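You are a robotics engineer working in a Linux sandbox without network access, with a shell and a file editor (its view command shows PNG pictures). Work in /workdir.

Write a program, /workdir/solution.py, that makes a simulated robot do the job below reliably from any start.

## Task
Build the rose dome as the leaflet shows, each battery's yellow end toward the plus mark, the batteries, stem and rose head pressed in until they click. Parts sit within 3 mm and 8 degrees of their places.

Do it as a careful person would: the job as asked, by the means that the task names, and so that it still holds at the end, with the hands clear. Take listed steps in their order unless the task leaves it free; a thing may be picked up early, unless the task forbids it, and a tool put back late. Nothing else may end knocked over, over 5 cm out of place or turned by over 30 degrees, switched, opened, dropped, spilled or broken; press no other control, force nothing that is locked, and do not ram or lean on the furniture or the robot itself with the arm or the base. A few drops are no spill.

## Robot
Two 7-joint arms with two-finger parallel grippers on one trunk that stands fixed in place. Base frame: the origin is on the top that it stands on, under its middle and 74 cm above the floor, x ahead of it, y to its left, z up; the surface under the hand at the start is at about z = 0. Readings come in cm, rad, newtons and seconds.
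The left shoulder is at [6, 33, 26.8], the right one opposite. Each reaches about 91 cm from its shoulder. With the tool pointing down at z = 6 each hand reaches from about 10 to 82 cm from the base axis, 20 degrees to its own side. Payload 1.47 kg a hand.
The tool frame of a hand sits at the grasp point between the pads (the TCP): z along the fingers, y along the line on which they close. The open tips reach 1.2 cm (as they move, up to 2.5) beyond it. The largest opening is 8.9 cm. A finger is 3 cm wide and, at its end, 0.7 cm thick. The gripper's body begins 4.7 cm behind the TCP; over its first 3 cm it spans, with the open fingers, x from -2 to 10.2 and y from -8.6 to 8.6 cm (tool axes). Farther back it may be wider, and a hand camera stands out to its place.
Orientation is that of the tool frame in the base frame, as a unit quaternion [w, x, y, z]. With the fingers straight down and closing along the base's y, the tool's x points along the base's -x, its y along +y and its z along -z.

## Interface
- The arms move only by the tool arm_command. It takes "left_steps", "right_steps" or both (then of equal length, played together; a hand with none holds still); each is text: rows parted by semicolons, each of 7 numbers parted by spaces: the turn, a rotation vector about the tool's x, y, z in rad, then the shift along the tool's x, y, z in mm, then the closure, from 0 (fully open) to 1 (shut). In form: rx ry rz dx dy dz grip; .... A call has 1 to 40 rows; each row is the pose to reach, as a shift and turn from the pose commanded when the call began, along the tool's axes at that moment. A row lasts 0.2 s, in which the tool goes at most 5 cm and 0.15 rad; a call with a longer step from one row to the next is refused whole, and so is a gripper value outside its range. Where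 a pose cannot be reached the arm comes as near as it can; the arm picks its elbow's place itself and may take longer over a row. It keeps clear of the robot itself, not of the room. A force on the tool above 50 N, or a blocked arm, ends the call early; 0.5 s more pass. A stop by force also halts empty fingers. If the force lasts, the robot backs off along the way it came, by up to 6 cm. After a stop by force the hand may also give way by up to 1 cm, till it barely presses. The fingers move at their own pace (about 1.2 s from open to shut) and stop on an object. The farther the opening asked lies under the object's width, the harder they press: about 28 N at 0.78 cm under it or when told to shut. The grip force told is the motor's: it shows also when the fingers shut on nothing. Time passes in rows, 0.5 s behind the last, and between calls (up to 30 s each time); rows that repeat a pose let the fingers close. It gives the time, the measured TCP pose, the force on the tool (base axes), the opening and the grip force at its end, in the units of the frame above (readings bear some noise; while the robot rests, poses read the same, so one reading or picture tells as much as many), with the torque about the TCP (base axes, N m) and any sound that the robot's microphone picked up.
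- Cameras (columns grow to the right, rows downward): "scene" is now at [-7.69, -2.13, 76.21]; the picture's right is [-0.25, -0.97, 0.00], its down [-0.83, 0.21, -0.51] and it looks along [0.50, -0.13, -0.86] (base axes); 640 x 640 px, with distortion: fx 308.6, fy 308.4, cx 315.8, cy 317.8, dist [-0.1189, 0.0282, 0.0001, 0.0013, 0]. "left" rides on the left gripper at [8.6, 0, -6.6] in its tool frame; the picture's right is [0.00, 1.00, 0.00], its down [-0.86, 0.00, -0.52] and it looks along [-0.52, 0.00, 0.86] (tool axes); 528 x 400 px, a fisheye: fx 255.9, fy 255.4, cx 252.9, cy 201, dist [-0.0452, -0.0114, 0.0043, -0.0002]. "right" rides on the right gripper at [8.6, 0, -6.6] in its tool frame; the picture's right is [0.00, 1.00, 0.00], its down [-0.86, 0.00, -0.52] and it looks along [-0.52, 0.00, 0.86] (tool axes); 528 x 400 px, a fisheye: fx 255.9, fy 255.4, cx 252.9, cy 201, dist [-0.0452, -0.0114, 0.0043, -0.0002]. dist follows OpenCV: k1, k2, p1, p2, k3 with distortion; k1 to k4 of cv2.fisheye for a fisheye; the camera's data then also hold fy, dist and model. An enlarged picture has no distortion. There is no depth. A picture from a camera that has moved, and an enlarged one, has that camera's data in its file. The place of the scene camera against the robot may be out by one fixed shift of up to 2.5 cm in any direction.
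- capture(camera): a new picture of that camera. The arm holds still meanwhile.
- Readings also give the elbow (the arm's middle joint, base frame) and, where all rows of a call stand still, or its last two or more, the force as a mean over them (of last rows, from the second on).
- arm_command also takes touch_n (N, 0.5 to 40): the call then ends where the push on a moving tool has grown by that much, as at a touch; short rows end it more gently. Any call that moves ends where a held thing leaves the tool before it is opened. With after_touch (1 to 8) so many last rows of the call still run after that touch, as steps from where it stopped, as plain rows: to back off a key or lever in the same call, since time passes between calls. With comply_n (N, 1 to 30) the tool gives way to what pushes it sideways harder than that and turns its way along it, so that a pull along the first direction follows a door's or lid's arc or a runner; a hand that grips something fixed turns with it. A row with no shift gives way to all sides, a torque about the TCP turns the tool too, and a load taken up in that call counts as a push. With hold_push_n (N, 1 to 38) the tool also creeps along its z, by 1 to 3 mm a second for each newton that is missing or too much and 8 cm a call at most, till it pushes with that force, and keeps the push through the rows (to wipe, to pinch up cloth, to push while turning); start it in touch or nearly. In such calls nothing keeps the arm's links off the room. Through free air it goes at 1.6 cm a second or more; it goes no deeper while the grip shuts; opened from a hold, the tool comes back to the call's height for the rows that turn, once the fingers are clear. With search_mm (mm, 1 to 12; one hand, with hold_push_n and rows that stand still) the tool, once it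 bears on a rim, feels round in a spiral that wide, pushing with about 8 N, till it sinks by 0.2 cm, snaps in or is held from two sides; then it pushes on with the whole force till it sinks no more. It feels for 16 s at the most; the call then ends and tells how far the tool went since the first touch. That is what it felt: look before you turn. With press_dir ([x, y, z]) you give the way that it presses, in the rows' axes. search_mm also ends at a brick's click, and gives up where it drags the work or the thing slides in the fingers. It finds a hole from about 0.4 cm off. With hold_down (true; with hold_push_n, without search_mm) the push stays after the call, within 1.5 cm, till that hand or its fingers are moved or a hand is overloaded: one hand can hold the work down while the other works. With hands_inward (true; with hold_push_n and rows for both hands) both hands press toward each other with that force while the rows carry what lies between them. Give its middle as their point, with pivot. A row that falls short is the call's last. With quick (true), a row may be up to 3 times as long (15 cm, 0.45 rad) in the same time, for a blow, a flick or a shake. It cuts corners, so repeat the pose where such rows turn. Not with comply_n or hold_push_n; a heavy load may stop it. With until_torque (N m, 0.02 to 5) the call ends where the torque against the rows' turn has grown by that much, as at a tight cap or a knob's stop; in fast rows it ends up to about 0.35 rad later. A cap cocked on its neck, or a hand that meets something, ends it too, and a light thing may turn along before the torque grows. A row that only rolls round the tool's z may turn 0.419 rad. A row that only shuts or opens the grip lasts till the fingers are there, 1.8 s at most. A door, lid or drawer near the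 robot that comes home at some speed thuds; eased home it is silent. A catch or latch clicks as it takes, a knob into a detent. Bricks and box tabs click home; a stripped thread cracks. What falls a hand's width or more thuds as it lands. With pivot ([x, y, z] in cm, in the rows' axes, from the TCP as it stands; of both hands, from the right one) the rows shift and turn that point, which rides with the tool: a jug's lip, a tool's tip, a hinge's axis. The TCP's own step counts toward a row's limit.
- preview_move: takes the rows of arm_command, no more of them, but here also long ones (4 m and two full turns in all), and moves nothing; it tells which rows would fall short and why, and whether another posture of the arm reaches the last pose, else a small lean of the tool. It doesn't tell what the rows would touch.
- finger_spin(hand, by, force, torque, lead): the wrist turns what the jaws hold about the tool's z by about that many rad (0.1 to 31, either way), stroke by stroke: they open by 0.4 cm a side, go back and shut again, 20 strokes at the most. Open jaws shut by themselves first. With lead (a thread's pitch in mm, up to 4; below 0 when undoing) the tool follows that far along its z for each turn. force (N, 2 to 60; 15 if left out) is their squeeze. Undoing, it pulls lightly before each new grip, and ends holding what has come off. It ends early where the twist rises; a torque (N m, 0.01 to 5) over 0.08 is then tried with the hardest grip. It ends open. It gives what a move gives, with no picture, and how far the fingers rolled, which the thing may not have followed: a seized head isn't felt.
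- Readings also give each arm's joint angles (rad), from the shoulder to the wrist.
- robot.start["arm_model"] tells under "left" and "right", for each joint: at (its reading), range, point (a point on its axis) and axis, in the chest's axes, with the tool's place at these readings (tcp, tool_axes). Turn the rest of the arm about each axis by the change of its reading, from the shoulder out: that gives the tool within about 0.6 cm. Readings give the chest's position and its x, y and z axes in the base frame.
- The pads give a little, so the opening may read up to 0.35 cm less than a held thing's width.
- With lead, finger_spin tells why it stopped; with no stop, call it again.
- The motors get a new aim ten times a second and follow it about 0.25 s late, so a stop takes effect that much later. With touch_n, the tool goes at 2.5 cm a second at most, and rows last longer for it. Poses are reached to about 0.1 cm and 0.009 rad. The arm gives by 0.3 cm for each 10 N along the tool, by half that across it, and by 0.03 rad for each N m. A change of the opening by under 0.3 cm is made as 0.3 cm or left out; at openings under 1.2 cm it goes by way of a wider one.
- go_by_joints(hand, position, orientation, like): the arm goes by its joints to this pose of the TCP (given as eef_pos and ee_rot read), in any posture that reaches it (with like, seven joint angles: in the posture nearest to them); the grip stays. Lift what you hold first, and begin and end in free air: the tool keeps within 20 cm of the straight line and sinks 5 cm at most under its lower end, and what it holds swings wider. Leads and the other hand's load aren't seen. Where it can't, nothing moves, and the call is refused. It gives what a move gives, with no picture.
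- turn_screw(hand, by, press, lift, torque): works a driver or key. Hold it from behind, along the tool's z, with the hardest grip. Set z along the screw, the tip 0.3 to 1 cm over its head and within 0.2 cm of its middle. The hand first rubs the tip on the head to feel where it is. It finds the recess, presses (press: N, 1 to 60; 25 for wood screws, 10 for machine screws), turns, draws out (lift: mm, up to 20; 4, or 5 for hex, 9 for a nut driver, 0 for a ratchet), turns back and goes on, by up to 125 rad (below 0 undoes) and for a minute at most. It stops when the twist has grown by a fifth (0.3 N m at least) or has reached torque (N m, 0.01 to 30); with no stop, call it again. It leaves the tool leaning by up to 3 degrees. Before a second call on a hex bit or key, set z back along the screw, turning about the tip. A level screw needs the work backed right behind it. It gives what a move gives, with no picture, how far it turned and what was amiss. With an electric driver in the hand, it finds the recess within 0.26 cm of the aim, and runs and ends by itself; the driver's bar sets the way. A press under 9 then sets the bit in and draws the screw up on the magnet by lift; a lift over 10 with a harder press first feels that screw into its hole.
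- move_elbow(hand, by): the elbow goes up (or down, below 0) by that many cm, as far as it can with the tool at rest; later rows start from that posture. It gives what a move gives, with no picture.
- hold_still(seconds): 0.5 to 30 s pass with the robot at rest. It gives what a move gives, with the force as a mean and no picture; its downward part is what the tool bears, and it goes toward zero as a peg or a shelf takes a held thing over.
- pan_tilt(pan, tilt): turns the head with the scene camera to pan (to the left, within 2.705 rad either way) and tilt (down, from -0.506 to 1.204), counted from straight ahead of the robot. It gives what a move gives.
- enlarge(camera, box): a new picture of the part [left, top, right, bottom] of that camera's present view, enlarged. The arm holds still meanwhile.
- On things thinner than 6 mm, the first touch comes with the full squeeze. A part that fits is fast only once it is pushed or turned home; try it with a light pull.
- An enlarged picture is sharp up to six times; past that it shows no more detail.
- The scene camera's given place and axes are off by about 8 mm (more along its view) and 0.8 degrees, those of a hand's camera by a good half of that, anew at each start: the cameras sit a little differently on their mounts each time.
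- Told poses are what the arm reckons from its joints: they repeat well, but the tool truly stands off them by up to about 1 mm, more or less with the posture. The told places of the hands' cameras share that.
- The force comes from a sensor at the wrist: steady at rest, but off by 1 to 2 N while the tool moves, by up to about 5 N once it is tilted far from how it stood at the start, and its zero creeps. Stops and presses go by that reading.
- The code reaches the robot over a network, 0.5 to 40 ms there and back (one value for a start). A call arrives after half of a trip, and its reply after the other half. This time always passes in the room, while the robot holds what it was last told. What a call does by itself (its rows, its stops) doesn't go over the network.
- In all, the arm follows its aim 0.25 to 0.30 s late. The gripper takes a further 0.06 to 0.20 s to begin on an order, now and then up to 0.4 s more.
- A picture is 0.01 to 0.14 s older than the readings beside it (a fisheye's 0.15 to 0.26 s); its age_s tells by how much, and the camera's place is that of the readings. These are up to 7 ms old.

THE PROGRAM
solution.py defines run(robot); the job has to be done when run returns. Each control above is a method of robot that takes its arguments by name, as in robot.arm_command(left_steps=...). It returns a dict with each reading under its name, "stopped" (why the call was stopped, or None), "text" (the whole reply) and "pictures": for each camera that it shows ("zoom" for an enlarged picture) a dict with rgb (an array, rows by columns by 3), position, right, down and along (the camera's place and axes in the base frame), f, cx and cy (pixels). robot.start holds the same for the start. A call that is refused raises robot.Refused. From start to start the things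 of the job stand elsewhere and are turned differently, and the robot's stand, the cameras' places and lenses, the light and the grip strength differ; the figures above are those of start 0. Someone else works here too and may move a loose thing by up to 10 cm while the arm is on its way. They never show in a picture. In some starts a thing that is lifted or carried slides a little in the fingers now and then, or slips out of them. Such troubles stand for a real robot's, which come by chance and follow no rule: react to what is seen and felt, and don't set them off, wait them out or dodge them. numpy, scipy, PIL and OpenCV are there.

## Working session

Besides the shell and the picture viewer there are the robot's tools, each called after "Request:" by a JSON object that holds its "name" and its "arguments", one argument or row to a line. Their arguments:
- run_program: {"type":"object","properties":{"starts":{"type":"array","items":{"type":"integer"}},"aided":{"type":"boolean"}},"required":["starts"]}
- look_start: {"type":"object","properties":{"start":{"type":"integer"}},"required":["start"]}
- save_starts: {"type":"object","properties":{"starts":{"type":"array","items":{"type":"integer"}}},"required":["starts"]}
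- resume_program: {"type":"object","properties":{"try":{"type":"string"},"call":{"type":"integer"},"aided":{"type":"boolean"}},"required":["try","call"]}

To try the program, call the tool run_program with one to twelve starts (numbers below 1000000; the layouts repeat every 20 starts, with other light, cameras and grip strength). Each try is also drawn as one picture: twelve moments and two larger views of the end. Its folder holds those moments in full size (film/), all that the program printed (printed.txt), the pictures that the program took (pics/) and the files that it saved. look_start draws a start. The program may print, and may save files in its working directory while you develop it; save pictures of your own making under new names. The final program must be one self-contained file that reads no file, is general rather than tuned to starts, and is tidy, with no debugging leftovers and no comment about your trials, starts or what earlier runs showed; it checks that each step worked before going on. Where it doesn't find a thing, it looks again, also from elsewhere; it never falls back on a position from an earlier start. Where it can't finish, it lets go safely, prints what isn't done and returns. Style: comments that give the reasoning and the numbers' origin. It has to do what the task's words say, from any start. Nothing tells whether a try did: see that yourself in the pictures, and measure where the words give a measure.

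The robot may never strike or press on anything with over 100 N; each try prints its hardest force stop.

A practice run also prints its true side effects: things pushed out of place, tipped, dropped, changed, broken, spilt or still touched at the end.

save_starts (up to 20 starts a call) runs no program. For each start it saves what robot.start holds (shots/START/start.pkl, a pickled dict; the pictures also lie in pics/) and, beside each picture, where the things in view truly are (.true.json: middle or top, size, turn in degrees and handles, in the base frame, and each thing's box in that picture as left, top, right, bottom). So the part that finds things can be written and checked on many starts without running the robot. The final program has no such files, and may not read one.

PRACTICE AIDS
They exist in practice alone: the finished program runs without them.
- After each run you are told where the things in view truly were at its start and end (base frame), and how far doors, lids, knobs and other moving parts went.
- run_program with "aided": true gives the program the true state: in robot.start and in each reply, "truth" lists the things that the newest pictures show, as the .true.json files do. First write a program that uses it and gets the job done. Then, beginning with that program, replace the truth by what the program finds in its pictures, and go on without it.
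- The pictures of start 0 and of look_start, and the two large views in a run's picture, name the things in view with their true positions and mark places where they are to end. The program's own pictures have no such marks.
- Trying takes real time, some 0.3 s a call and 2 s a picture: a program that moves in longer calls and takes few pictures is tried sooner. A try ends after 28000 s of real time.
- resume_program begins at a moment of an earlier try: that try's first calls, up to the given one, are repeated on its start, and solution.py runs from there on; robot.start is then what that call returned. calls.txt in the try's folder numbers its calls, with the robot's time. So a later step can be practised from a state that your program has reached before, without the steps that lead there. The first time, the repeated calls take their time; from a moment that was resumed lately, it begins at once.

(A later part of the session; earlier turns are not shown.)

```bash
cd /workdir && cat dev/a_geom.py dev/b_arm.py
```

```text
from copy import copy
from functools import cached_property, partial

import cv2
import numpy as np
from scipy import ndimage
from scipy.optimize import least_squares
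from scipy.sparse.csgraph import dijkstra
from scipy.spatial.transform import Rotation

# ---------------------------------------------------------------- geometry

X, Y, UP = np.eye(3)
TURN = 2 * np.pi


class Trouble(Exception):
    """A step did not work out; the text says what was seen or felt."""


class Lost(Trouble):
    """A thing is not where it should be, and has to be looked for."""

    def __init__(self, thing, how="is gone from where it was"):
        super().__init__(f"the {thing.name} {how}")
        self.thing = thing


def unit(v):
    v = np.asarray(v, float)
    return v / (np.linalg.norm(v, axis=-1, keepdims=True) + 1e-12)


def length(v):
    return np.linalg.norm(v, axis=-1)


def rot(vector):
    return Rotation.from_rotvec(vector).as_matrix()


def rotvec(matrix):
    return Rotation.from_matrix(matrix).as_rotvec()


def heading(angle):
    return np.stack([np.cos(angle), np.sin(angle), np.zeros_like(angle)], -1)


def bearing(v):
    return float(np.arctan2(v[1], v[0]))


def wrap(angle, period=TURN):
    return (angle + period / 2) % period - period / 2


def at_height(p, z):
    return np.array([p[0], p[1], z], float)


def between(a, b):
    """The shortest rotation that takes direction a to direction b."""
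    a, b = unit(a), unit(b)
    axis = np.cross(a, b)
    if length(axis) < 1e-9:
        axis = np.cross(a, X if abs(a[0]) < 0.9 else Y) * 1e-9
    return rot(unit(axis * 1e6) * np.arctan2(length(axis), a @ b))


def axes_from(z, y):
    """Right-handed axes with the given z, and y as near the given y as can be."""
    z = unit(z)
    y = unit(y - z * (z @ y))
    return np.column_stack([np.cross(y, z), y, z])


def pointing_down(camera_side, lean=0.0):
    """Tool axes: fingers down, the camera on the side with this bearing.

    With lean > 0 the hand leans toward the camera, which then looks more level.
    """
    return axes_from(-UP, np.cross(-UP, heading(camera_side))) @ rot(-lean * Y)


class Pose:
    """A place (cm) and axes (columns); a * b chains them, a(points) maps points."""

    def __init__(self, p=(0, 0, 0), R=np.eye(3)):
        self.p, self.R = np.array(p, float), np.array(R, float)

    def __mul__(self, other):
        return Pose(self(other.p), self.R @ other.R)

    def __call__(self, points):
        return np.asarray(points, float) @ self.R.T + self.p

    def inverse(self):
        return Pose(-self.R.T @ self.p, self.R.T)

    def shifted(self, by):
        return Pose(self.p + by, self.R)

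    def toward(self, other, share):
        return Pose(self.p + share * (other.p - self.p),
                    self.R @ rot(share * rotvec(self.R.T @ other.R)))

    @property
    def axis(self):
        return self.R[:, 2]

    @property
    def yaw(self):
        return bearing((between(self.axis, UP) @ self.R)[:, 0])

    @property
    def tilt(self):
        return float(np.arccos(np.clip(self.R[2, 2], -1, 1)))


def upright(p, yaw=0.0):
    return Pose(p, rot(yaw * UP))


# ---------------------------------------------------------------- the room

def cylinder(middle, radius, top, foot=-5.0):
    """Distance from points to an upright cylinder."""
    def distance(points):
        out = np.hypot(points[..., 0] - middle[0], points[..., 1] - middle[1]) - radius
        over = np.maximum(points[..., 2] - top, foot - points[..., 2])
        return np.where((out > 0) & (over > 0), np.hypot(out, over), np.maximum(out, over))
    return distance


def block(pose, half):
    """Distance from points to a box with these half sizes about pose."""
    back = pose.inverse()

    def distance(points):
        out = np.abs(back(points)) - half
        return length(np.maximum(out, 0)) + np.minimum(out.max(-1), 0)
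    return distance


def balls(spheres):
    """Distance from points to a set of spheres (rows of x, y, z, radius)."""
    low, high = (spheres[:, :3] - spheres[:, 3:]).min(0), (spheres[:, :3] + spheres[:, 3:]).max(0)

    def distance(points):
        far = np.maximum(low - points, points - high).max(-1)   # enough for points well away
        near = points[far < 12]
        square = (near ** 2).sum(1)[:, None] + (spheres[:, :3] ** 2).sum(1) - 2 * near @ spheres[:, :3].T
        far[far < 12] = (np.sqrt(np.maximum(square, 0)) - spheres[:, 3]).min(1)
        return far
    return distance


# ---------------------------------------------------------------- the arms

FULL_GAP = 8.88      # opening at closure 0; it falls linearly to 0 at closure 1
FINGER_HALF = 1.4    # half a fingertip's width; 2 cm higher up it is 1.5


def tip_reach(gap):
    """How far the tips stand beyond the TCP: they swing on 5.5 cm links, 1.2 open, 2.5 at most."""
    return np.sqrt(5.5 ** 2 - (gap / 2 - 0.9) ** 2) - 3.0


def finger_spheres(gap):
    """Spheres (tool frame) that fill both fingers: 0.7 cm thick at the end, 1.3 cm higher up."""
    tip = tip_reach(gap)
    one = [(x, gap / 2 + 0.35, tip - 0.35, 0.35) for x in (-1.2, -0.4, 0.4, 1.2)]
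    one += [(x, gap / 2 + 0.65, tip - back, 0.7) for x in (-0.9, 0.9) for back in (1.6, 2.6, 3.6)]
    one = np.array(one)
    return np.vstack([one, one * [1, -1, 1, 1]])


def body_spheres(gap):
    """Spheres (tool frame) round the knuckles, the gripper's body and the camera on its strut."""
    tip = tip_reach(gap)
    side = np.array([(0, gap / 2 + 1.6, tip - 5.0, 1.7), (0, 0.33 * gap + 4.5, tip - 7.7, 1.7),
                     (0, 3.0, -7.0, 2.8), (0, 2.0, -11.5, 3.9)])
    middle = [(0, 0, -7.0, 2.8), (0, 0, -16.5, 5.0), (9.3, 0, -7.7, 2.5), (6.0, 0, -10.5, 1.5),
              (-4.3, 0, -10.2, 2.8)]
    return np.vstack([side, side * [1, -1, 1, 1], middle])


class Chain:
    """One arm's kinematics, for many postures at once, from the robot's own arm model."""

    def __init__(self, model, chest):
        self.at = np.array(model["at"])
        self.low, self.high = np.array(model["range"]).T
        self.points = chest(model["point"])
        self.axes = unit(np.array(model["axis"]) @ chest.R.T)
        self.tool = chest * Pose(model["tcp"], Rotation.from_matrix(
            np.array(model["tool_axes"]).T).as_matrix())
        self.cross = np.array([np.cross(np.eye(3), a) for a in self.axes])
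        self.shoulder = self.points[0]

    def forward(self, q):
        """TCP places, tool axes, and each joint's point and axis, for postures q (n, 7)."""
        n = len(q)
        R, t = np.tile(np.eye(3), (n, 1, 1)), np.zeros((n, 3))
        points, axes = np.empty((n, 7, 3)), np.empty((n, 7, 3))
        sin, cos = np.sin(q - self.at), np.cos(q - self.at)
        for j, K in enumerate(self.cross):
            points[:, j], axes[:, j] = R @ self.points[j] + t, R @ self.axes[j]
            R = R @ (np.eye(3) + sin[:, j, None, None] * K + (1 - cos[:, j, None, None]) * (K @ K))
            t = points[:, j] - R @ self.points[j]
        return R @ self.tool.p + t, R @ self.tool.R, points, axes

    def pose(self, q):
        p, R = self.forward(q[None])[:2]
        return Pose(p[0], R[0])

    def solve(self, p, R, q, rounds=25):
        """Damped least squares from postures q to poses (p, R); gives postures and which arrived."""
        q = q.copy()
        for i in range(rounds + 1):
            tcp, tool, points, axes = self.forward(q)
            # 20 cm per rad weighs turns like shifts at about a hand's length.
            error = np.hstack([(p - tcp) / 20, rotvec(R @ tool.transpose(0, 2, 1))])
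            if i == rounds:
                return q, length(error) < 0.01
            J = np.concatenate([np.cross(axes, tcp[:, None] - points) / 20, axes], 2)
            gain = np.linalg.solve(J.transpose(0, 2, 1) @ J + 0.003 * np.eye(6), error[..., None])
            step = (J @ gain)[..., 0]
            step *= np.minimum(1, 0.5 / (np.abs(step).max(1, keepdims=True) + 1e-9))
            q = np.clip(q + step, self.low + 0.12, self.high - 0.12)

    def seeds(self, p):
        """Elbow-up postures that face p, with a spread of elbow swings and wrist turns."""
        face = np.sign(self.axes[0, 2]) * bearing(p - self.shoulder)
        return np.array([[face - 0.6 * swing, 0.0, swing, 1.3, wrist, 1.2, roll]
                         for swing, wrist in ((0, 0), (0.9, 0), (-0.9, 0), (0, 1.5), (0, -1.5))
                         for roll in (-1.6, 1.6)])

    def link_spheres(self, points, axes):
        """Spheres (n, k, 4) round the upper arm (the first four), the forearm and the wrist."""
        shoulder, bend, elbow, wrist, flange = (points[:, j] for j in (1, 2, 3, 4, 6))
        along = axes[:, 4] * np.sign(((wrist - elbow) * axes[:, 4]).sum(1, keepdims=True))
        rows = [(shoulder + (bend - shoulder) * s, 7.0) for s in (0.25, 0.5, 0.75)] + [(elbow, 8.0)]
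        rows += [(wrist - along * back, 6.0) for back in (30, 22, 15, 8, 0)]
        rows += [((wrist + flange) / 2, 6.0), (flange, 4.5)]
        return np.stack([np.column_stack([c, np.full(len(c), r)]) for c, r in rows], 1)


def placed(p, R, spheres):
    """Spheres given in a frame, for n poses (p, R) of that frame: (n, k, 4)."""
    centres = spheres[:, :3] @ R.transpose(0, 2, 1) + p[:, None]
    return np.concatenate([centres, np.broadcast_to(spheres[:, 3:], (*centres.shape[:2], 1))], 2)


def room_left(spheres, obstacles):
    """The least free room (n,) between each set of spheres (n, k, 4) and the obstacles."""
    least = np.full(len(spheres), 50.0)
    for distance in obstacles:
        least = np.minimum(least, (distance(spheres[..., :3]) - spheres[..., 3]).min(1))
    return least


class Hand:
    """One arm with its gripper and camera: plans moves clear of the room and carries them out."""

    def __init__(self, cell, name):
        self.cell, self.robot, self.name = cell, cell.robot, name
        start = cell.robot.start
        chest = Pose(start["chest position"], np.array(start["chest axes"]).T)
        self.chain = Chain(start["arm_model"][name], chest)
        self.aim = self.pose          # the commanded pose, from which rows count
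        self.closure = 0.0
        self.part = None              # what it holds,
        self.held = None              # and that part's pose in the tool frame
        self.mount = Pose()           # the camera's true pose in its told frame
        self.lens = View(start["pictures"][name])
        self.camera = self.pose.inverse() * self.lens.told   # as told, in the tool frame

    def reading(self, what):
        return self.cell.last[f"{self.name}_{what}"]

    @property
    def pose(self):
        w, x, y, z = self.reading("ee_rot")
        return Pose(self.reading("eef_pos"), Rotation.from_quat([x, y, z, w]).as_matrix())

    @property
    def q(self):
        return np.array(self.reading("joint angles"))

    @property
    def gap(self):
        return self.reading("finger_gap")

    @property
    def force(self):
        return np.array(self.reading("wrist_force"))

    def grips(self, part):
        """Whether the fingers press on something of this part's width."""
        return part.widths[0] < self.gap < part.widths[1] and self.reading("finger_force") > 0.7

    @property
    def other(self):
        return next(hand for hand in self.cell.hands if hand is not self)

    @property
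    def load(self):
        """Spheres round what is held, in the tool frame."""
        return self.part.spheres(self.held) if self.part else np.zeros((0, 4))

    # ---- planning

    def spheres(self):
        """Spheres round the arm from the shoulder out, with the margin that the robot keeps between arms."""
        p, R, points, axes = self.chain.forward(self.q[None])
        tool = np.vstack([body_spheres(self.gap), finger_spheres(self.gap)[::3], self.load])
        arm = np.vstack([[*self.chain.shoulder, 7.5], self.chain.link_spheres(points, axes)[0]])
        return np.vstack([arm + [0, 0, 0, 6.0], placed(p, R, tool)[0] + [0, 0, 0, 1.0]])

    def room(self, q, gap, ignore=(), other=True, fingers=True):
        """Free room in cm round the arm, and what it holds, in each of the postures q."""
        p, R, points, axes = self.chain.forward(q)
        links = self.chain.link_spheres(points, axes)
        tool = placed(p, R, np.vstack([body_spheres(gap)] + [finger_spheres(gap), self.load] * fingers))
        around = self.cell.obstacles(ignore) + [self.other.column(), balls(self.other.spheres()[:None if other else 1])]
        far = np.concatenate([links[:, 5:], tool], 1)
        to_upper_arm = length(far[:, 2:, None, :3] - links[:, None, :3, :3]) - far[:, 2:, None, 3] - 6.5
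        return np.minimum.reduce([room_left(links[:, :5], around), to_upper_arm.min((1, 2)),
                                  room_left(far, around + [self.column()])])

    def column(self):
        """The arm's own foot and shoulder: 6.5 cm in radius, 7 cm higher than the joint."""
        return cylinder(self.chain.shoulder, 6.5, self.chain.shoulder[2] + 7)

    def postures(self, ways, gap, touched=None, other=True, need=0.8):
        """For each way (a list of poses gone through in straight lines): cost and first posture.

        The cost is infinite where no posture follows the way with the needed room to spare.
        It prefers room, joints far from their ends, a plain elbow and a short trip.
        touched: the way ends with the fingers at these things, which then don't count.
        """
        chain = self.chain
        seeds = [np.vstack([chain.seeds(way[0].p), self.q]) for way in ways]
        q, owner = np.vstack(seeds), np.repeat(np.arange(len(ways)), len(seeds[0]))
        room, edge, first = np.full(len(q), 50.0), np.full(len(q), 9.0), q
        for k in range(len(ways[0])):
            p, R = np.array([way[k].p for way in ways]), np.array([way[k].R for way in ways])
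            before = q
            q, ok = chain.solve(p[owner], R[owner], q, 10 if k else 25)
            if k:
                ok &= np.abs(q - before).max(1) < 1.0
            else:
                first = q
            q, first, owner, room, edge = q[ok], first[ok], owner[ok], room[ok], edge[ok]
            if not len(q):
                break
            at_work = touched is not None and k == len(ways[0]) - 1
            # Steps in between count too: a thing as thin as the stem fits between two poses.
            for share in (1,) if at_work or not k else (1 / 3, 2 / 3, 1):
                room = np.minimum(room, self.room(before[ok] + share * (q - before[ok]), gap,
                                                  touched if at_work else (), other, not at_work))
            edge = np.minimum(edge, np.minimum(q - chain.low, chain.high - q).min(1))
        cost = (0.6 * np.maximum(0, 4 - room) + 5 * np.maximum(0, 0.45 - edge)
                + 0.5 * np.abs(first[:, 2]) + 0.3 * np.abs(first[:, 4])
                + 1.5 * np.maximum(0, 0.5 - np.abs(first[:, 5]))
                + 0.15 * length((first - self.q) * [1, 1, 1, 1, 1, 1, 0.6]))
        cost[room < need] = np.inf
        costs, best = np.full(len(ways), np.inf), np.zeros((len(ways), 7))
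        for i in np.argsort(-cost):
            costs[owner[i]], best[owner[i]] = cost[i], first[i]
        return costs, best

    def route(self, goal):
        """Postures to pass on the way to the posture goal, joined by straight joint moves."""
        start, chain = self.q, self.chain
        ends = self.room(np.array([start, goal]), self.gap)
        # A heavy part hangs from its knob: tilted, it would turn in the fingers.
        plumb = self.held.axis if self.part and self.part.heavy else None

        def free(a, b):
            q = np.linspace(a, b, int(np.abs(b - a).max() / 0.04) + 2)
            p, R = chain.forward(q)[:2]
            # 2.5 cm of room on the way; near an end that has less, as much as it has.
            need = np.minimum.reduce([np.full(len(q), 2.5)] + [
                room - 0.3 + 4 * np.abs(q - end).max(1) for room, end in zip(ends, (start, goal))])
            level = plumb is None or (R[:, 2] @ plumb).min() > np.cos(0.2)
            return level and bool((self.room(q, self.gap) >= need).all())

        if free(start, goal):
            return [goal]
        # Stations: each end raised, and postures in between raised and drawn in at random.
        random = np.random.default_rng(0)
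        lifts = np.array([6.0, 14.0, 24.0])
        share = np.concatenate([np.zeros(3), np.ones(3), random.uniform(0, 1, 70)])
        q = start + share[:, None] * (goal - start)
        q[6:] += random.normal(0, 0.35, (70, 7)) * [1, 0.3, 0.5, 0.3, 0.3, 0.3, 1]
        p, R = chain.forward(q)[:2]
        p[:, 2] += np.concatenate([lifts, lifts, random.uniform(0, 28, 70)])
        if plumb is not None:
            R = np.array([between(r @ plumb, UP) @ r for r in R])
        q, ok = chain.solve(p, R, q)
        q = q[ok & (self.room(q, self.gap) > 2.5)]
        nodes = np.vstack([start, goal, q])
        span = length((nodes[:, None] - nodes) * [1.5, 1.5, 1, 1, 0.6, 0.6, 0.4]) + 0.3
        checked = set()
        for _ in range(400):   # shortest path first; an edge is only checked when it is used
            reach, before = dijkstra(span, indices=1, return_predecessors=True)
            if not np.isfinite(reach[0]):
                break
            path = [0]
            while path[-1] != 1:
                path.append(before[path[-1]])
            for a, b in zip(path, path[1:]):
                if (a, b) not in checked and not free(nodes[a], nodes[b]):
                    span[a, b] = span[b, a] = np.inf
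                    break
                checked.add((a, b))
            else:
                return list(nodes[path[1:]])
        return None

    # ---- moving

    def travel(self, pose, posture):
        """Go by joints through free air to pose, in this posture. False if no way is found."""
        route = self.route(posture)
        if route is None:
            return False
        legs = []
        for a, b in zip([self.q] + route, route):
            # Legs that stay near their chord leave the robot no reason to pick its own detour.
            for n in range(1, 9):
                p = self.chain.forward(np.linspace(a, b, 2 * n + 1))[0]
                if (length(p[1::2] - (p[:-1:2] + p[2::2]) / 2).max() < 8
                        and (np.minimum(p[:-1:2, 2], p[2::2, 2]) - p[1::2, 2]).max() < 2.5):
                    break
            legs += list(np.linspace(a, b, n + 1)[1:])
        for q in legs:
            if not self.leg(pose if q is legs[-1] else self.chain.pose(q), q):
                return False
        return True

    def leg(self, pose, posture):
        x, y, z, w = Rotation.from_matrix(pose.R).as_quat()
        try:
            self.cell.note(self.robot.go_by_joints(
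                hand=self.name, position=[float(v) for v in pose.p],
                orientation=[float(v) for v in (w, x, y, z)], like=[float(v) for v in posture]))
        except self.robot.Refused:
            log("refused", self.name, self.pose.p, pose.p, self.q, posture)   #D
            # The tool can still be led along the same way in rows, unless the wrist has to flip.
            if np.abs(posture - self.q)[[2, 4]].max() > 1.5:
                return False
            way = [self.chain.pose(q) for q in np.linspace(self.q, posture, 13)[1:-1]]
            return self.follow(way + [pose], step=4.0) is None
        arrived = not self.cell.last["stopped"] and length(self.pose.p - pose.p) < 0.6
        if not arrived: log("TRAVEL STOPPED", self.name, self.cell.last["stopped"], self.pose.p, pose.p)   #D
        self.aim = pose if arrived else self.pose
        return arrived

    def go(self, ways, extra=0.0, **how):
        """Travel to the start of the best of these ways; gives its number, or None."""
        costs, postures = self.postures(ways, self.gap, **how)
        costs = costs + extra
        for i in np.argsort(costs)[:4]:
            if np.isfinite(costs[i]) and self.travel(ways[i][0], postures[i]):
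                return i
        return None

    def send(self, poses, **options):
        """One call with these poses as its rows; gives why it stopped early, or None."""
        steps = [self.aim.inverse() * pose for pose in poses]
        rows = [" ".join(f"{v:.4f}" for v in (*rotvec(s.R), *(10 * s.p), self.closure)) for s in steps]
        self.cell.note(self.robot.arm_command(**{f"{self.name}_steps": ";".join(rows)}, **options))
        stopped = self.cell.last["stopped"]
        if stopped and "as much as was asked" not in stopped: log("STOP", self.pose.p, poses[-1].p, self.q, self.room(self.q[None], self.gap), stopped)   #D
        # After a stop or a push, the robot counts from where the tool is.
        self.aim = self.pose if stopped or "hold_push_n" in options else poses[-1]
        return stopped

    def follow(self, way, step=2.5, **options):
        """Move through these poses, at most step cm a row; gives why it stopped early, or None."""
        poses = []
        for a, b in zip([self.aim] + way, way):
            turn = length(rotvec(a.R.T @ b.R))
            n = int(np.ceil(max(length(b.p - a.p) / step, turn / 0.12, 1)))
            poses += [a.toward(b, i / n) for i in range(1, n + 1)]
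        for i in range(0, len(poses), 40):
            stopped = self.send(poses[i:i + 40], **options)
            if stopped:
                return stopped
            if length(self.pose.p - self.aim.p) > 0.6:
                log("SHORT", self.pose.p, self.aim.p, self.q, self.room(self.q[None], self.gap), self.force, [l for l in self.cell.last["text"].split("\n") if not l.startswith(("left_","right_","chest","head"))])   #D
                self.aim = self.pose   # the robot has given up the pose that it could not reach
                return "the pose is out of reach"
        return None

    def glide(self, *way, **options):
        """Move through free air, where nothing should stop the hand."""
        stopped = self.follow(list(way), **options)
        if stopped:
            raise Trouble(f"the {self.name} hand was stopped on its way: {stopped}")

    def set_gap(self, gap):
        self.closure = float(np.clip(1 - gap / FULL_GAP, 0, 1))
        self.send([self.aim])

    # ---- looking

    def screen(self):
        """What hides things from the camera: the fingers at their opening, and the load."""
        return self.gap, np.zeros((0, 4)) if self.part and self.part.clear else self.load

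    def shot(self, points, margin):
        """An enlarged picture of these points and what lies within margin cm of them."""
        # A picture is up to 0.26 s older than its readings, so the arm has to have come to rest.
        self.cell.note(self.robot.hold_still(seconds=0.5))
        tool, points = self.pose, np.atleast_2d(points)
        camera = tool * self.camera * self.mount
        pixels = self.lens.pixels(points, camera)
        rims = self.lens.focal[0] * np.arctan(margin / length(points - camera.p))[:, None]
        low, high = (pixels - rims).min(0), (pixels + rims).max(0)
        # Six times is the most that an enlargement gains.
        half = np.clip((high - low).max() / 2, self.lens.size[0] / 12, self.lens.size[1] / 2)
        middle = np.clip((low + high) / 2, half, self.lens.size - half)
        box = [int(v) for v in (*(middle - half), *(middle + half))]
        picture = self.robot.enlarge(camera=self.name, box=box)["pictures"]["zoom"]
        return View(picture, self.mount, tool, *self.screen())

    def vantage(self, tool, points):
        """The pose tool, moved to or from its camera's side till the most of the points show."""
        view = copy(self.lens)
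        view.gap, view.load = self.screen()

        def merit(pose):
            view.tool, view.camera = pose, pose * self.camera
            return view.shows(points).mean() - 0.012 * length(pose.p - tool.p)
        side = heading(bearing(tool.R[:, 0]))
        return max((tool.shifted(by * side) for by in np.arange(-12, 12.1, 2)), key=merit)
```

```bash
cd /workdir && cat dev/c_cam.py dev/d_parts.py
```

```text
# ---------------------------------------------------------------- pictures

class View:
    """A picture with its camera: maps points of the base frame to pixels and back."""

    def __init__(self, picture, mount=Pose(), tool=None, gap=FULL_GAP, load=()):
        self.rgb, self.tool, self.gap, self.load = picture["rgb"], tool, gap, load
        axes = np.column_stack([picture[k] for k in ("right", "down", "along")])
        self.told = Pose(picture["position"], Rotation.from_matrix(axes).as_matrix())
        self.camera = self.told * mount
        self.focal = np.array([picture["f"], picture.get("fy", picture["f"])])
        self.centre = np.array([picture["cx"], picture["cy"]])
        self.model, self.dist = picture.get("model"), picture.get("dist")
        self.size = np.array(self.rgb.shape[1::-1])

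    def pixels(self, points, camera=None):
        c = (camera or self.camera).inverse()(points)
        flat = c[..., :2] / np.maximum(c[..., 2:], 1e-3)
        k = self.dist
        if self.model == "fisheye":
            angle = np.arctan2(length(c[..., :2]), c[..., 2])
            flat = unit(c[..., :2]) * (angle * np.polyval([*k[::-1], 1], angle ** 2))[..., None]
        elif k is not None:
            a, b, r2 = flat[..., 0], flat[..., 1], np.minimum((flat ** 2).sum(-1), 4)
            s = np.polyval([k[4], k[1], k[0], 1], r2)
            flat = np.stack([a * s + 2 * k[2] * a * b + k[3] * (r2 + 2 * a * a),
                             b * s + k[2] * (r2 + 2 * b * b) + 2 * k[3] * a * b], -1)
        return flat * self.focal + self.centre

    def rays(self, pixels):
        """Directions through these pixels; for enlarged pictures, which have no distortion."""
        flat = (np.asarray(pixels, float) - self.centre) / self.focal
        return unit(np.concatenate([flat, np.ones_like(flat[..., :1])], -1)) @ self.camera.R.T

    @cached_property
    def shades(self):
        """Log of the colours, so that a step between two colours is the same in any light."""
        return np.log(cv2.GaussianBlur(self.rgb.astype(np.float32), (0, 0), 1.0) + 10)

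    def scale(self, point):
        """Pixels per cm at this point."""
        return self.focal[0] / max(self.camera.axis @ (point - self.camera.p), 5.0)

    def shows(self, points):
        """Which points lie in the picture and not behind the camera's own fingers or their load."""
        pixels = self.pixels(points)
        seen = ((pixels > 3) & (pixels < self.size - 4)).all(-1)
        if self.tool is not None:
            back, tip = self.tool.inverse(), tip_reach(self.gap)
            eye = back(self.camera.p)
            way = back(points) - eye + 1e-9
            for side in (1, -1):
                corners = np.array([[-FINGER_HALF, side * (self.gap / 2 - 0.04), -9],
                                    [FINGER_HALF, side * (self.gap / 2 + 1.3), tip + 0.1]])
                hits = (corners[:, None] - eye) / way.reshape(-1, 3)
                enter, leave = hits.min(0).max(1), hits.max(0).min(1)
                seen &= ~((enter < leave) & (enter < 1.03)).reshape(seen.shape)
            for *middle, radius in self.load:
                share = np.clip(way @ (middle - eye) / (way ** 2).sum(-1), 0, 1)
                seen &= length(eye + share[..., None] * way - middle) > radius
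        return seen


def sample(image, pixels):
    pixels = np.asarray(pixels, np.float32)
    return cv2.remap(image, pixels[..., 0], pixels[..., 1], cv2.INTER_LINEAR,
                     borderMode=cv2.BORDER_REPLICATE)


# ---------------------------------------------------------------- fitting outlines

# An outline is a function from the eye's place, in the thing's own frame, to rows of 12
# numbers: a point on a visible edge, the edge's direction, the way out of the shape, and
# a cue, weights on log red, green and blue whose sum is higher inside than outside.
DARK = np.array([-0.33, -0.33, -0.33])
BRIGHT = -DARK
YELLOW = np.array([0.4, 0.4, -0.8])
GREEN = np.array([-1.0, 0.8, -0.2])
RED = np.array([0.8, -0.9, -0.1])
WOOD = np.array([1.6, -1.0, -0.8])
PAPER = np.array([-2.0, 0.0, 2.0])
ANY = np.zeros(3)   # any change of colour


def edge_rows(points, along, out, cue):
    return np.hstack([np.broadcast_to(a, np.shape(points)) for a in (points, along, out, cue)])


def rim(z, radius, cue, eye=None, side=1, middle=(0, 0), n=40):
    """A level circle; with eye only its near half (side 1) or far half (side -1)."""
    out = heading(np.arange(n) * TURN / n)
    if eye is not None:
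        out = out[side * (out @ eye - radius) > 0.1 * length(eye[:2])]
    return edge_rows(at_height(middle, z) + radius * out, np.cross(UP, out), out, cue)


def stroke(a, b, out, cue, n=10):
    """A straight edge from a to b."""
    a, b = np.array(a, float), np.array(b, float)
    return edge_rows(a + np.linspace(0.08, 0.92, n)[:, None] * (b - a), unit(b - a), out, cue)


def flanks(low, high, radius, cue, eye, n=10):
    """The two straight sides of an upright cylinder; none when it is seen end on."""
    if length(eye[:2]) < max(1.5 * radius, 0.15 * abs(eye[2])):
        return np.zeros((0, 12))
    spread = np.arccos(radius / length(eye[:2]))
    outs = heading(bearing(eye) + np.array([spread, -spread]))
    return np.vstack([stroke(radius * out + low * UP, radius * out + high * UP, out, cue, n)
                      for out in outs])


def turned(pose, rows):
    """Rows given in the frame pose."""
    return np.hstack([pose(rows[:, :3]), rows[:, 3:6] @ pose.R.T, rows[:, 6:9] @ pose.R.T, rows[:, 9:]])


def moved(pose, outline):
    """The outline of a thing that has this pose."""
    return lambda eye: turned(pose, outline(pose.inverse()(eye)))


def all_round(outline):
    """The points of an outline, seen from above and from four sides."""
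    return np.vstack([outline(100 * UP + 60 * way)[:, :3] for way in (X, Y, -X, -Y)])


def in_picture(view, pose, outline):
    """The outline's visible rows, with their pixels and outward normals in the picture."""
    rows = outline(pose.inverse()(view.camera.p))
    rows = rows[view.shows(pose(rows[:, :3]))]
    pixels = view.pixels(pose(rows[:, :3]))
    along, out = (view.pixels(pose(rows[:, :3] + 0.01 * rows[:, k:k + 3])) - pixels for k in (3, 6))
    normals = unit(along)[:, ::-1] * [1, -1]
    return rows, pixels, normals * np.sign((normals * out).sum(1, keepdims=True))


def contrast(steps, cues):
    """How well colour steps (inside minus outside; last axis) agree with their cues."""
    return np.where(cues.any(-1), (steps * cues).sum(-1), length(steps) * 0.58)


def find_edges(view, pose, outline, reach):
    """For each outline point the best edge within reach cm, across the outline.

    Gives the points, the edges' pixels, their normals and their weights (0: no edge).
    """
    rows, pixels, normals = in_picture(view, pose, outline)
    if not len(rows):
        return rows[:, :3], pixels, normals, np.zeros(0)
    span = max(reach * view.scale(pose.p), 3.5)
    pitch = max(0.5, span / 30)
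    across = np.arange(-span - 3 * pitch, span + 3 * pitch, pitch)
    grid = pixels[:, None] + across[:, None] * normals[:, None]
    sideways = normals[:, None, ::-1] * [1, -1]
    profile = sum(sample(view.shades, grid + s * sideways) for s in (-1.5, 0, 1.5)) / 3
    blur = max(1.0, pitch)
    # Scaled so that a sharp edge gives about the size of its step.
    steps = -ndimage.gaussian_filter1d(profile, blur / pitch, axis=1, order=1) * (3 + 2 * blur) / pitch
    strength = contrast(steps, rows[:, None, 9:])
    peaks = (strength[:, 1:-1] >= strength[:, :-2]) & (strength[:, 1:-1] > strength[:, 2:])
    merit = np.sqrt(np.maximum(strength[:, 1:-1], 0)) * peaks * np.exp(-(across[1:-1] / span) ** 2)
    best, each = merit.argmax(1) + 1, np.arange(len(rows))
    left, top, right = (strength[each, best + k] for k in (-1, 0, 1))
    offset = across[best] + pitch * np.clip((left - right) / (2 * (left - 2 * top + right) - 1e-9), -1, 1)
    weights = np.clip((top - 0.05) / 0.12, 0, 1) * (merit.max(1) > 0)
    return rows[:, :3], pixels + offset[:, None] * normals, normals, weights


def beside(view, pose, edges, camera=None):
    """How far (cm) an outline's points lie beside the edges that were found for them."""
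    points, pixels, normals, _ = edges
    return ((view.pixels(pose(points), camera) - pixels) * normals).sum(1) / view.scale(pose.p)


def solve_edges(misses, weights, spread, tolerance, start):
    """Robust Gauss-Newton: the numbers, expected within spread of 0, that make misses small."""
    x = start.copy()
    for _ in range(4):
        miss = misses(x)
        J = np.column_stack([(misses(x + 1e-4 * e) - miss) / 1e-4 for e in np.eye(len(x))])
        # Neighbouring edge points err together, so each counts as a quarter of a measurement.
        w = weights / (1 + (miss / tolerance) ** 2) ** 2 / (2 * tolerance) ** 2
        x -= np.linalg.solve(J.T @ (J * w[:, None]) + np.diag(spread ** -2.0),
                             J.T @ (w * miss) + x / spread ** 2)
    return x


def fit(views, outline, guess, spread, reach=0.3, frame=np.eye(3)):
    """Move the pose guess till the outline lies on the edges in all views.

    spread: how far the guess may be off along (cm) and about (rad) the axes of frame.
    Gives the pose and the share of the outline that has an edge on it.
    """
    def posed(x):
        return Pose(guess.p + frame @ x[:3], rot(frame @ x[3:]) @ guess.R)

    def misses(x):
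        return np.concatenate([beside(view, posed(x), edges) for view, edges in zip(views, found)])

    x, finest = np.zeros(6), 1.0 / min(view.scale(guess.p) for view in views)
    for share in (1, 0.7, 0.45, 0.3, 0.2, 0.2):
        found = [find_edges(view, posed(x), outline, reach * share) for view in views]
        weights = np.concatenate([f[3] for f in found])
        if weights.sum() < 6:
            return guess, 0.0
        x = solve_edges(misses, weights, np.array(spread, float), max(reach * share / 3, finest), x)
    return posed(x), float(np.mean(weights * (np.abs(misses(x)) < max(0.035, 1.5 * finest))))


def search(view, outline, guesses, reach, level=UP):
    """Slide each guess across the picture by up to reach cm; gives the best pose and its score.

    The shift is made in the plane at right angles to level.
    """
    scale = view.scale(guesses[0].p)
    shrink = max(1.0, reach * scale / 40, scale / 30)
    image = cv2.GaussianBlur(view.shades, (0, 0), 0.6 * shrink)
    n = int(reach * scale / shrink) + 1
    shifts = np.mgrid[-n:n + 1, -n:n + 1].reshape(2, -1).T * shrink
    shifts = shifts[length(shifts) <= reach * scale + shrink]
    best = guesses[0], 0.0
    for guess in guesses:
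        rows, pixels, normals = in_picture(view, guess, outline)
        if len(rows) < 8:
            continue
        grid, side = pixels[:, None] + shifts, 1.5 * shrink * normals[:, None]
        strength = contrast(sample(image, grid - side) - sample(image, grid + side), rows[:, None, 9:])
        score = np.tanh(strength / 0.25).mean(0)
        if score.max() > best[1]:
            anchor = guess(rows[:, :3].mean(0))
            ray = view.rays(view.pixels(anchor) + shifts[score.argmax()])
            reached = view.camera.p + ray * (level @ (anchor - view.camera.p)) / (level @ ray)
            best = guess.shifted(reached - anchor), float(score.max())
    return best


def scan(view, rows, yaws, middle, radius, pitch):
    """Try an outline, as seen from above, at every place of the table near middle and at each yaw.

    Gives the best few poses with their scores (0 to 1).
    """
    n, margin = int(radius / pitch), int(length(rows[:, :2]).max() / pitch) + 3
    grid = at_height(middle, 0) + pitch * np.mgrid[-n - margin:n + margin + 1, -n - margin:n + margin + 1,
                                                   0:1][..., 0].transpose(1, 2, 0)
    image = cv2.GaussianBlur(view.shades, (0, 0), max(0.01, 0.5 * pitch * view.scale(at_height(middle, 0)) - 1))
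    # The picture is laid flat once for each height and cue, so that trying all places is a shift.
    kinds, kind = np.unique(np.column_stack([np.round(2 * rows[:, 2]) / 2, rows[:, 9:]]), axis=0, return_inverse=True)
    flat = [sample(image @ np.float32(k[1:] / 0.3), view.pixels(grid + k[0] * UP)) for k in kinds]
    scores = np.zeros((len(yaws), 2 * n + 1, 2 * n + 1), np.float32)
    for score, yaw in zip(scores, yaws):
        at = turned(upright([0, 0, 0], yaw), rows)
        inside, outside = (np.rint(at[:, :2] / pitch + s * at[:, 6:8]).astype(int) + margin for s in (-1.1, 1.1))
        for k, (a, b), (c, d) in zip(kind.ravel(), inside, outside):
            step = flat[k][a:a + 2 * n + 1, b:b + 2 * n + 1] - flat[k][c:c + 2 * n + 1, d:d + 2 * n + 1]
            score += np.clip(step, -1, 1, out=step)
    places = grid[margin:-margin, margin:-margin]
    best = scores.max(0) / len(rows) * view.shows(places + rows[:, 2].max() * UP)
    found = []
    for _ in range(6):
        i, j = np.unravel_index(best.argmax(), best.shape)
        found.append((upright(places[i, j], yaws[scores[:, i, j].argmax()]), float(best[i, j])))
        best[length(places - places[i, j]) < 1.5 + 0.3 * margin * pitch] = 0
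    return found


def crossing(eyes, points, guess):
    """Where the lines from the eyes through these points meet; guess settles what they leave open."""
    across = [np.eye(3) - np.outer(way, way) for way in unit(np.array(points) - eyes)]
    weak = 0.001 * np.eye(3)
    return np.linalg.solve(sum(across) + weak, sum(a @ eye for a, eye in zip(across, eyes)) + weak @ guess)


def locate(views, outline, guesses, reach, spread):
    """Find an outline within reach cm of one of the guesses in each view, then fit it in all."""
    found = [search(view, outline, guesses, reach) for view in views]
    best = max(found, key=lambda f: f[1])[0]
    middle = best.R @ outline(100 * UP)[:, :3].mean(0)
    points = [pose.p + middle for pose, _ in found]
    met = crossing([view.camera.p for view in views], points, best.p + middle) - middle
    if spread[2] > 0.1 and length(met - best.p) < 3 * spread[2] + 0.3:
        best = Pose(met, best.R)
    return fit(views, outline, best, spread)


def calibrate(views, found, guess, tool):
    """The camera's true pose in its told frame; gives that mount and the thing's pose.

    All views but the last show one thing that stands on the table near the pose guess, the last
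    one shows the hand's own fingertips with the tool at tool. found: their edges in each view.
    """
    def unpack(x):
        return Pose(x[:3], rot(x[3:6])), upright(at_height(guess.p, 0) + x[6:9], guess.yaw + x[9])

    def misses(x):
        mount, pose = unpack(x)
        return np.concatenate([beside(view, tool if view is views[-1] else pose, edges, view.told * mount)
                               for view, edges in zip(views, found)])

    # A mount is off by about 5 mm and half a degree; the arm knows the table's height to 1 mm.
    spread = np.array([0.5, 0.5, 0.5, 0.01, 0.01, 0.01, 2, 2, 0.03, 0.2])
    # The arm's own errors don't enter the view of the fingertips, so that counts for much more.
    weights = np.concatenate([edges[3] for edges in found[:-1]] + [25 * found[-1][3]])
    x = np.zeros(10)
    for tolerance in (1.0, 0.3, 0.1):
        x = solve_edges(misses, weights, spread, tolerance, x)
    return unpack(x)


# ---------------------------------------------------------------- the parts' outlines

# Sizes are in cm, measured on the parts with the calibrated hand cameras. Each part's frame
# has its origin in the middle of its foot and z up, as it stands in the finished dome.
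DECK, POST_TOP, POST_R = 2.4, 6.4, 0.675   # base: its deck and the post in the middle
MARK_X, MARK_R = 3.41, 1.065               # the plus mark lies toward +x, the minus toward -x
CRADLE_Y, CRADLE_Z = 2.9, 2.63             # the floors of the two battery cradles
CELL_R, CELL_HALF = 0.72, 2.47             # battery; its yellow end lies toward +x
STEM_R, PIN_R, STEM_LENGTH = 0.29, 0.33, 7.7
HUB_R, HUB_HOLE = 0.65, 0.35               # the tubes of the leaves and of the rose head
DOME_R, KNOB_R, KNOB_TOP, FLANGE = 6.05, 1.1, 20.8, 18.0
BLOOM_Z, BLOOM_R = 4.2, 2.5                # the rose head's red ball
LEAFLET_BACK, LEAFLET_TOP = 14.3, 26.5     # its top edge, from its lower one


def base_outline(eye):
    rows = [rim(DECK, MARK_R, YELLOW, middle=(MARK_X, 0)), rim(DECK, MARK_R, GREEN, middle=(-MARK_X, 0)),
            rim(POST_TOP, POST_R, DARK, eye, -1, n=24), flanks(DECK + 0.5, POST_TOP, POST_R, DARK, eye)]
    for y in (CRADLE_Y, -CRADLE_Y):
        for side in (1, -1):
            z = DECK if side * (eye[1] - y) > 0 else CRADLE_Z
            edge = y + side * 0.675
            rows.append(stroke((-1.3, edge, z), (1.3, edge, z), side * Y, DARK, 6))
    return np.vstack(rows)


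def upright_battery(eye):
    """With its yellow end up; the colour changes 1 cm from the middle."""
    rows = [flanks(-CELL_HALF, 1.0, CELL_R, GREEN, eye), flanks(1.0, CELL_HALF, CELL_R, YELLOW, eye, 6)]
    for z, radius, out, cue in ((1.0, CELL_R, -1, YELLOW - GREEN), (-CELL_HALF, CELL_R - 0.04, -1, GREEN),
                                (CELL_HALF, CELL_R - 0.04, 1, YELLOW)):
        face_shows = z != 1.0 and out * (eye[2] - z) > 0   # the end faces are green
        edge = rim(z, radius, GREEN if face_shows else cue, at_height(eye, 0), -1 if face_shows else 1, n=16)
        edge[:, 6:9] = out * UP
        rows.append(edge)
    return np.vstack(rows)


battery_outline = moved(Pose(CELL_R * UP, rot(np.pi / 2 * Y)), upright_battery)


def tube(height, radius, hole, cue, eye):
    """An upright tube, seen from above: its hole, its lit top and its silhouette."""
    return np.vstack([rim(height, hole, DARK, n=24), rim(height, radius, cue, eye, -1, n=24),
                      rim(height, radius, BRIGHT, eye, 1, n=24)])


def moss_outline(eye):
    """The cover's outer edge: all that shows of it when the rose stands over its collar."""
    return np.vstack([rim(2.35, 5.0, GREEN, eye, -1), rim(0, 5.22, GREEN, eye, 1)])


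def cover_outline(eye):
    return np.vstack([tube(4.0, 1.21, 0.75, -YELLOW, eye), moss_outline(eye)])


def post_outline(eye):
    """The post's top, as it shows inside the cover's collar."""
    return np.vstack([rim(POST_TOP, 0.43, DARK, n=24), rim(POST_TOP, POST_R - 0.04, BRIGHT, n=24)])


def ring_outline(eye):
    lamps = [rim(1.1, 0.185, YELLOW, middle=1.755 * heading(k * TURN / 8), n=6) for k in range(8)]
    return np.vstack([rim(1.1, 2.2, BRIGHT, n=32), rim(1.1, 1.3, DARK, n=24), *lamps])


def stem_outline(eye):
    return np.vstack([flanks(2.6, STEM_LENGTH - 0.2, STEM_R, GREEN, eye, 20),
                      rim(STEM_LENGTH - 0.05, STEM_R - 0.04, GREEN, eye, -1, n=16),
                      rim(2.0, HUB_R, GREEN, eye, -1, n=16), rim(1.6, HUB_R, GREEN, eye, 1, n=16)])


def shaft_outline(low, top, eye):
    """The bare end of the stem in the build, where it has all colours behind it."""
    return np.vstack([flanks(low, top - 0.1, STEM_R, ANY, eye, 14), rim(top - 0.05, STEM_R - 0.04, ANY, eye, -1, n=24)])


def stem_foot_outline(eye):
    """What shows of the stem below the fingers that hold it: its collar and the pin under that."""
    collar = rim(1.6, HUB_R, GREEN, eye, 1, n=48)
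    return np.vstack([flanks(0.1, 1.0, PIN_R, GREEN, eye), rim(0.02, PIN_R, GREEN, eye, 1, n=24), collar[abs(collar[:, :3] @ unit(np.cross(eye, UP))) > PIN_R]])


def blades(corners, count, cue):
    """So many like leaves round the z axis; corners: one leaf's edge, anticlockwise."""
    rows = []
    for k in range(count):
        edge = np.transpose(corners) @ rot(k * TURN / count * UP).T
        rows += [stroke(a, b, unit(np.cross(b - a, UP)), cue, 2) for a, b in zip(edge, edge[1:])]
    return np.vstack(rows)


def leaves_outline(height, count, corners):
    edges = blades(corners, count, GREEN)
    return lambda eye: np.vstack([tube(height, HUB_R, HUB_HOLE, GREEN, eye), rim(0, HUB_R, GREEN, eye, 1, n=24),
                                  flanks(0, height / 2, HUB_R, GREEN, eye, 4), edges])


pair_outline = leaves_outline(1.8, 2, [[0.89, 1.44, 2.23, 3.02, 3.81, 4.68, 3.81, 3.02, 2.23, 1.44, 0.89],
                                       [-0.53, -0.88, -1.08, -0.99, -0.62, 0.0, 0.9, 1.27, 1.44, 1.14, 0.68],
                                       [0.86, 1.25, 1.6, 1.51, 1.65, 1.5, 1.62, 1.71, 1.5, 1.12, 0.99]])
trio_outline = leaves_outline(1.8, 3, [[0.8, 1.15, 1.65, 2.15, 2.65, 3.21, 2.65, 2.15, 1.65, 1.15, 0.8],
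                                       [-0.21, -0.41, -0.58, -0.61, -0.47, -0.07, 0.71, 0.97, 0.98, 0.71, 0.38],
                                       [0.85, 1.19, 1.39, 1.38, 1.47, 1.25, 1.51, 1.48, 1.41, 1.13, 0.91]])
star_outline = leaves_outline(1.2, 5, [[0.89, 1.25, 1.61, 1.91, 1.61, 1.25, 0.89],
                                       [-0.34, -0.39, -0.27, 0.0, 0.27, 0.39, 0.34],
                                       [1.03, 1.12, 1.08, 1.02, 1.08, 1.12, 1.03]])
TAILS = turned(Pose(R=rot(np.radians(-50) * UP)), blades(
    [[1.6, 2.8, 3.7, 4.63, 4.62, 3.7, 2.8, 1.6], [-0.46, -0.59, -0.67, -0.75, 1.08, 0.84, 0.61, 0.33],
     [0.55, 0.53, 0.35, 0.16, 0.16, 0.35, 0.53, 0.55]], 2, RED))


def bow_outline(eye):
    """Its ring and two flat tails; the loops, along x, look different from every side."""
    return np.vstack([tube(1.39, 1.49, 1.16, RED, eye), rim(0, 1.49, RED, eye, 1, n=24), TAILS])


def socket_outline(eye):
    """The green tube under the rose head, seen from any side."""
    rows = [flanks(0, 1.1, HUB_R - 0.02, GREEN, eye), rim(0, HUB_R - 0.02, GREEN, eye, 1 if eye[2] > 0 else -1, n=24)]
    if eye[2] < -0.3 * length(eye[:2]):
        rows.append(rim(0, HUB_HOLE, DARK, n=12))
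    return np.vstack(rows)


def knob_outline(eye):
    return np.vstack([rim(KNOB_TOP - 0.1, KNOB_R - 0.08, YELLOW, eye, -1, n=24),
                      flanks(FLANGE + 0.6, KNOB_TOP - 0.2, KNOB_R, YELLOW, eye),
                      rim(FLANGE, 1.66, YELLOW, eye, -1, n=32), rim(FLANGE - 0.4, 1.66, YELLOW, eye, 1, n=32)])


def band_outline(eye):
    """The dome's glass hardly shows; the gold band round its foot does."""
    return np.vstack([rim(0, DOME_R - 0.05, YELLOW + DARK, eye, 1, n=64), rim(0.35, DOME_R, YELLOW + DARK, eye, -1, n=64)])


def tips_outline(gap):
    """The ends and outer edges of the hand's own fingers, in the tool frame."""
    tip, outer = tip_reach(gap), gap / 2 + 0.73
    rows = np.vstack([stroke((FINGER_HALF, outer - 0.4, tip), (FINGER_HALF, outer, tip), UP, DARK, 8),
                      stroke((FINGER_HALF, outer, tip), (FINGER_HALF, outer, tip - 1.5), Y, DARK, 8)])
    return lambda eye: np.vstack([rows, rows * ([1, -1, 1] * 3 + [1] * 3)])


def slab_outline(half_x, half_y, top):
    corners = [(half_x, -half_y, top), (half_x, half_y, top), (-half_x, half_y, top), (-half_x, -half_y, top)]
    corners = np.array(corners + corners[:1])
    edges = np.vstack([stroke(a, b, unit(np.cross(b - a, UP)), WOOD, 14) for a, b in zip(corners, corners[1:])])
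    return lambda eye: edges


def leaflet_outline(eye):
    """Its sloping face: the lower edge runs along y through the origin, the top lies toward +x."""
    foot, top = np.array([0, 21, 0.1]), np.array([0.55 * LEAFLET_BACK, 21, 0.55 * LEAFLET_TOP])
    flip = np.array([1, -1, 1])
    return np.vstack([stroke(foot, foot * flip, -X, PAPER, 24), stroke(foot, top, Y, PAPER, 14),
                      stroke(foot * flip, top * flip, -Y, PAPER, 14)])
```

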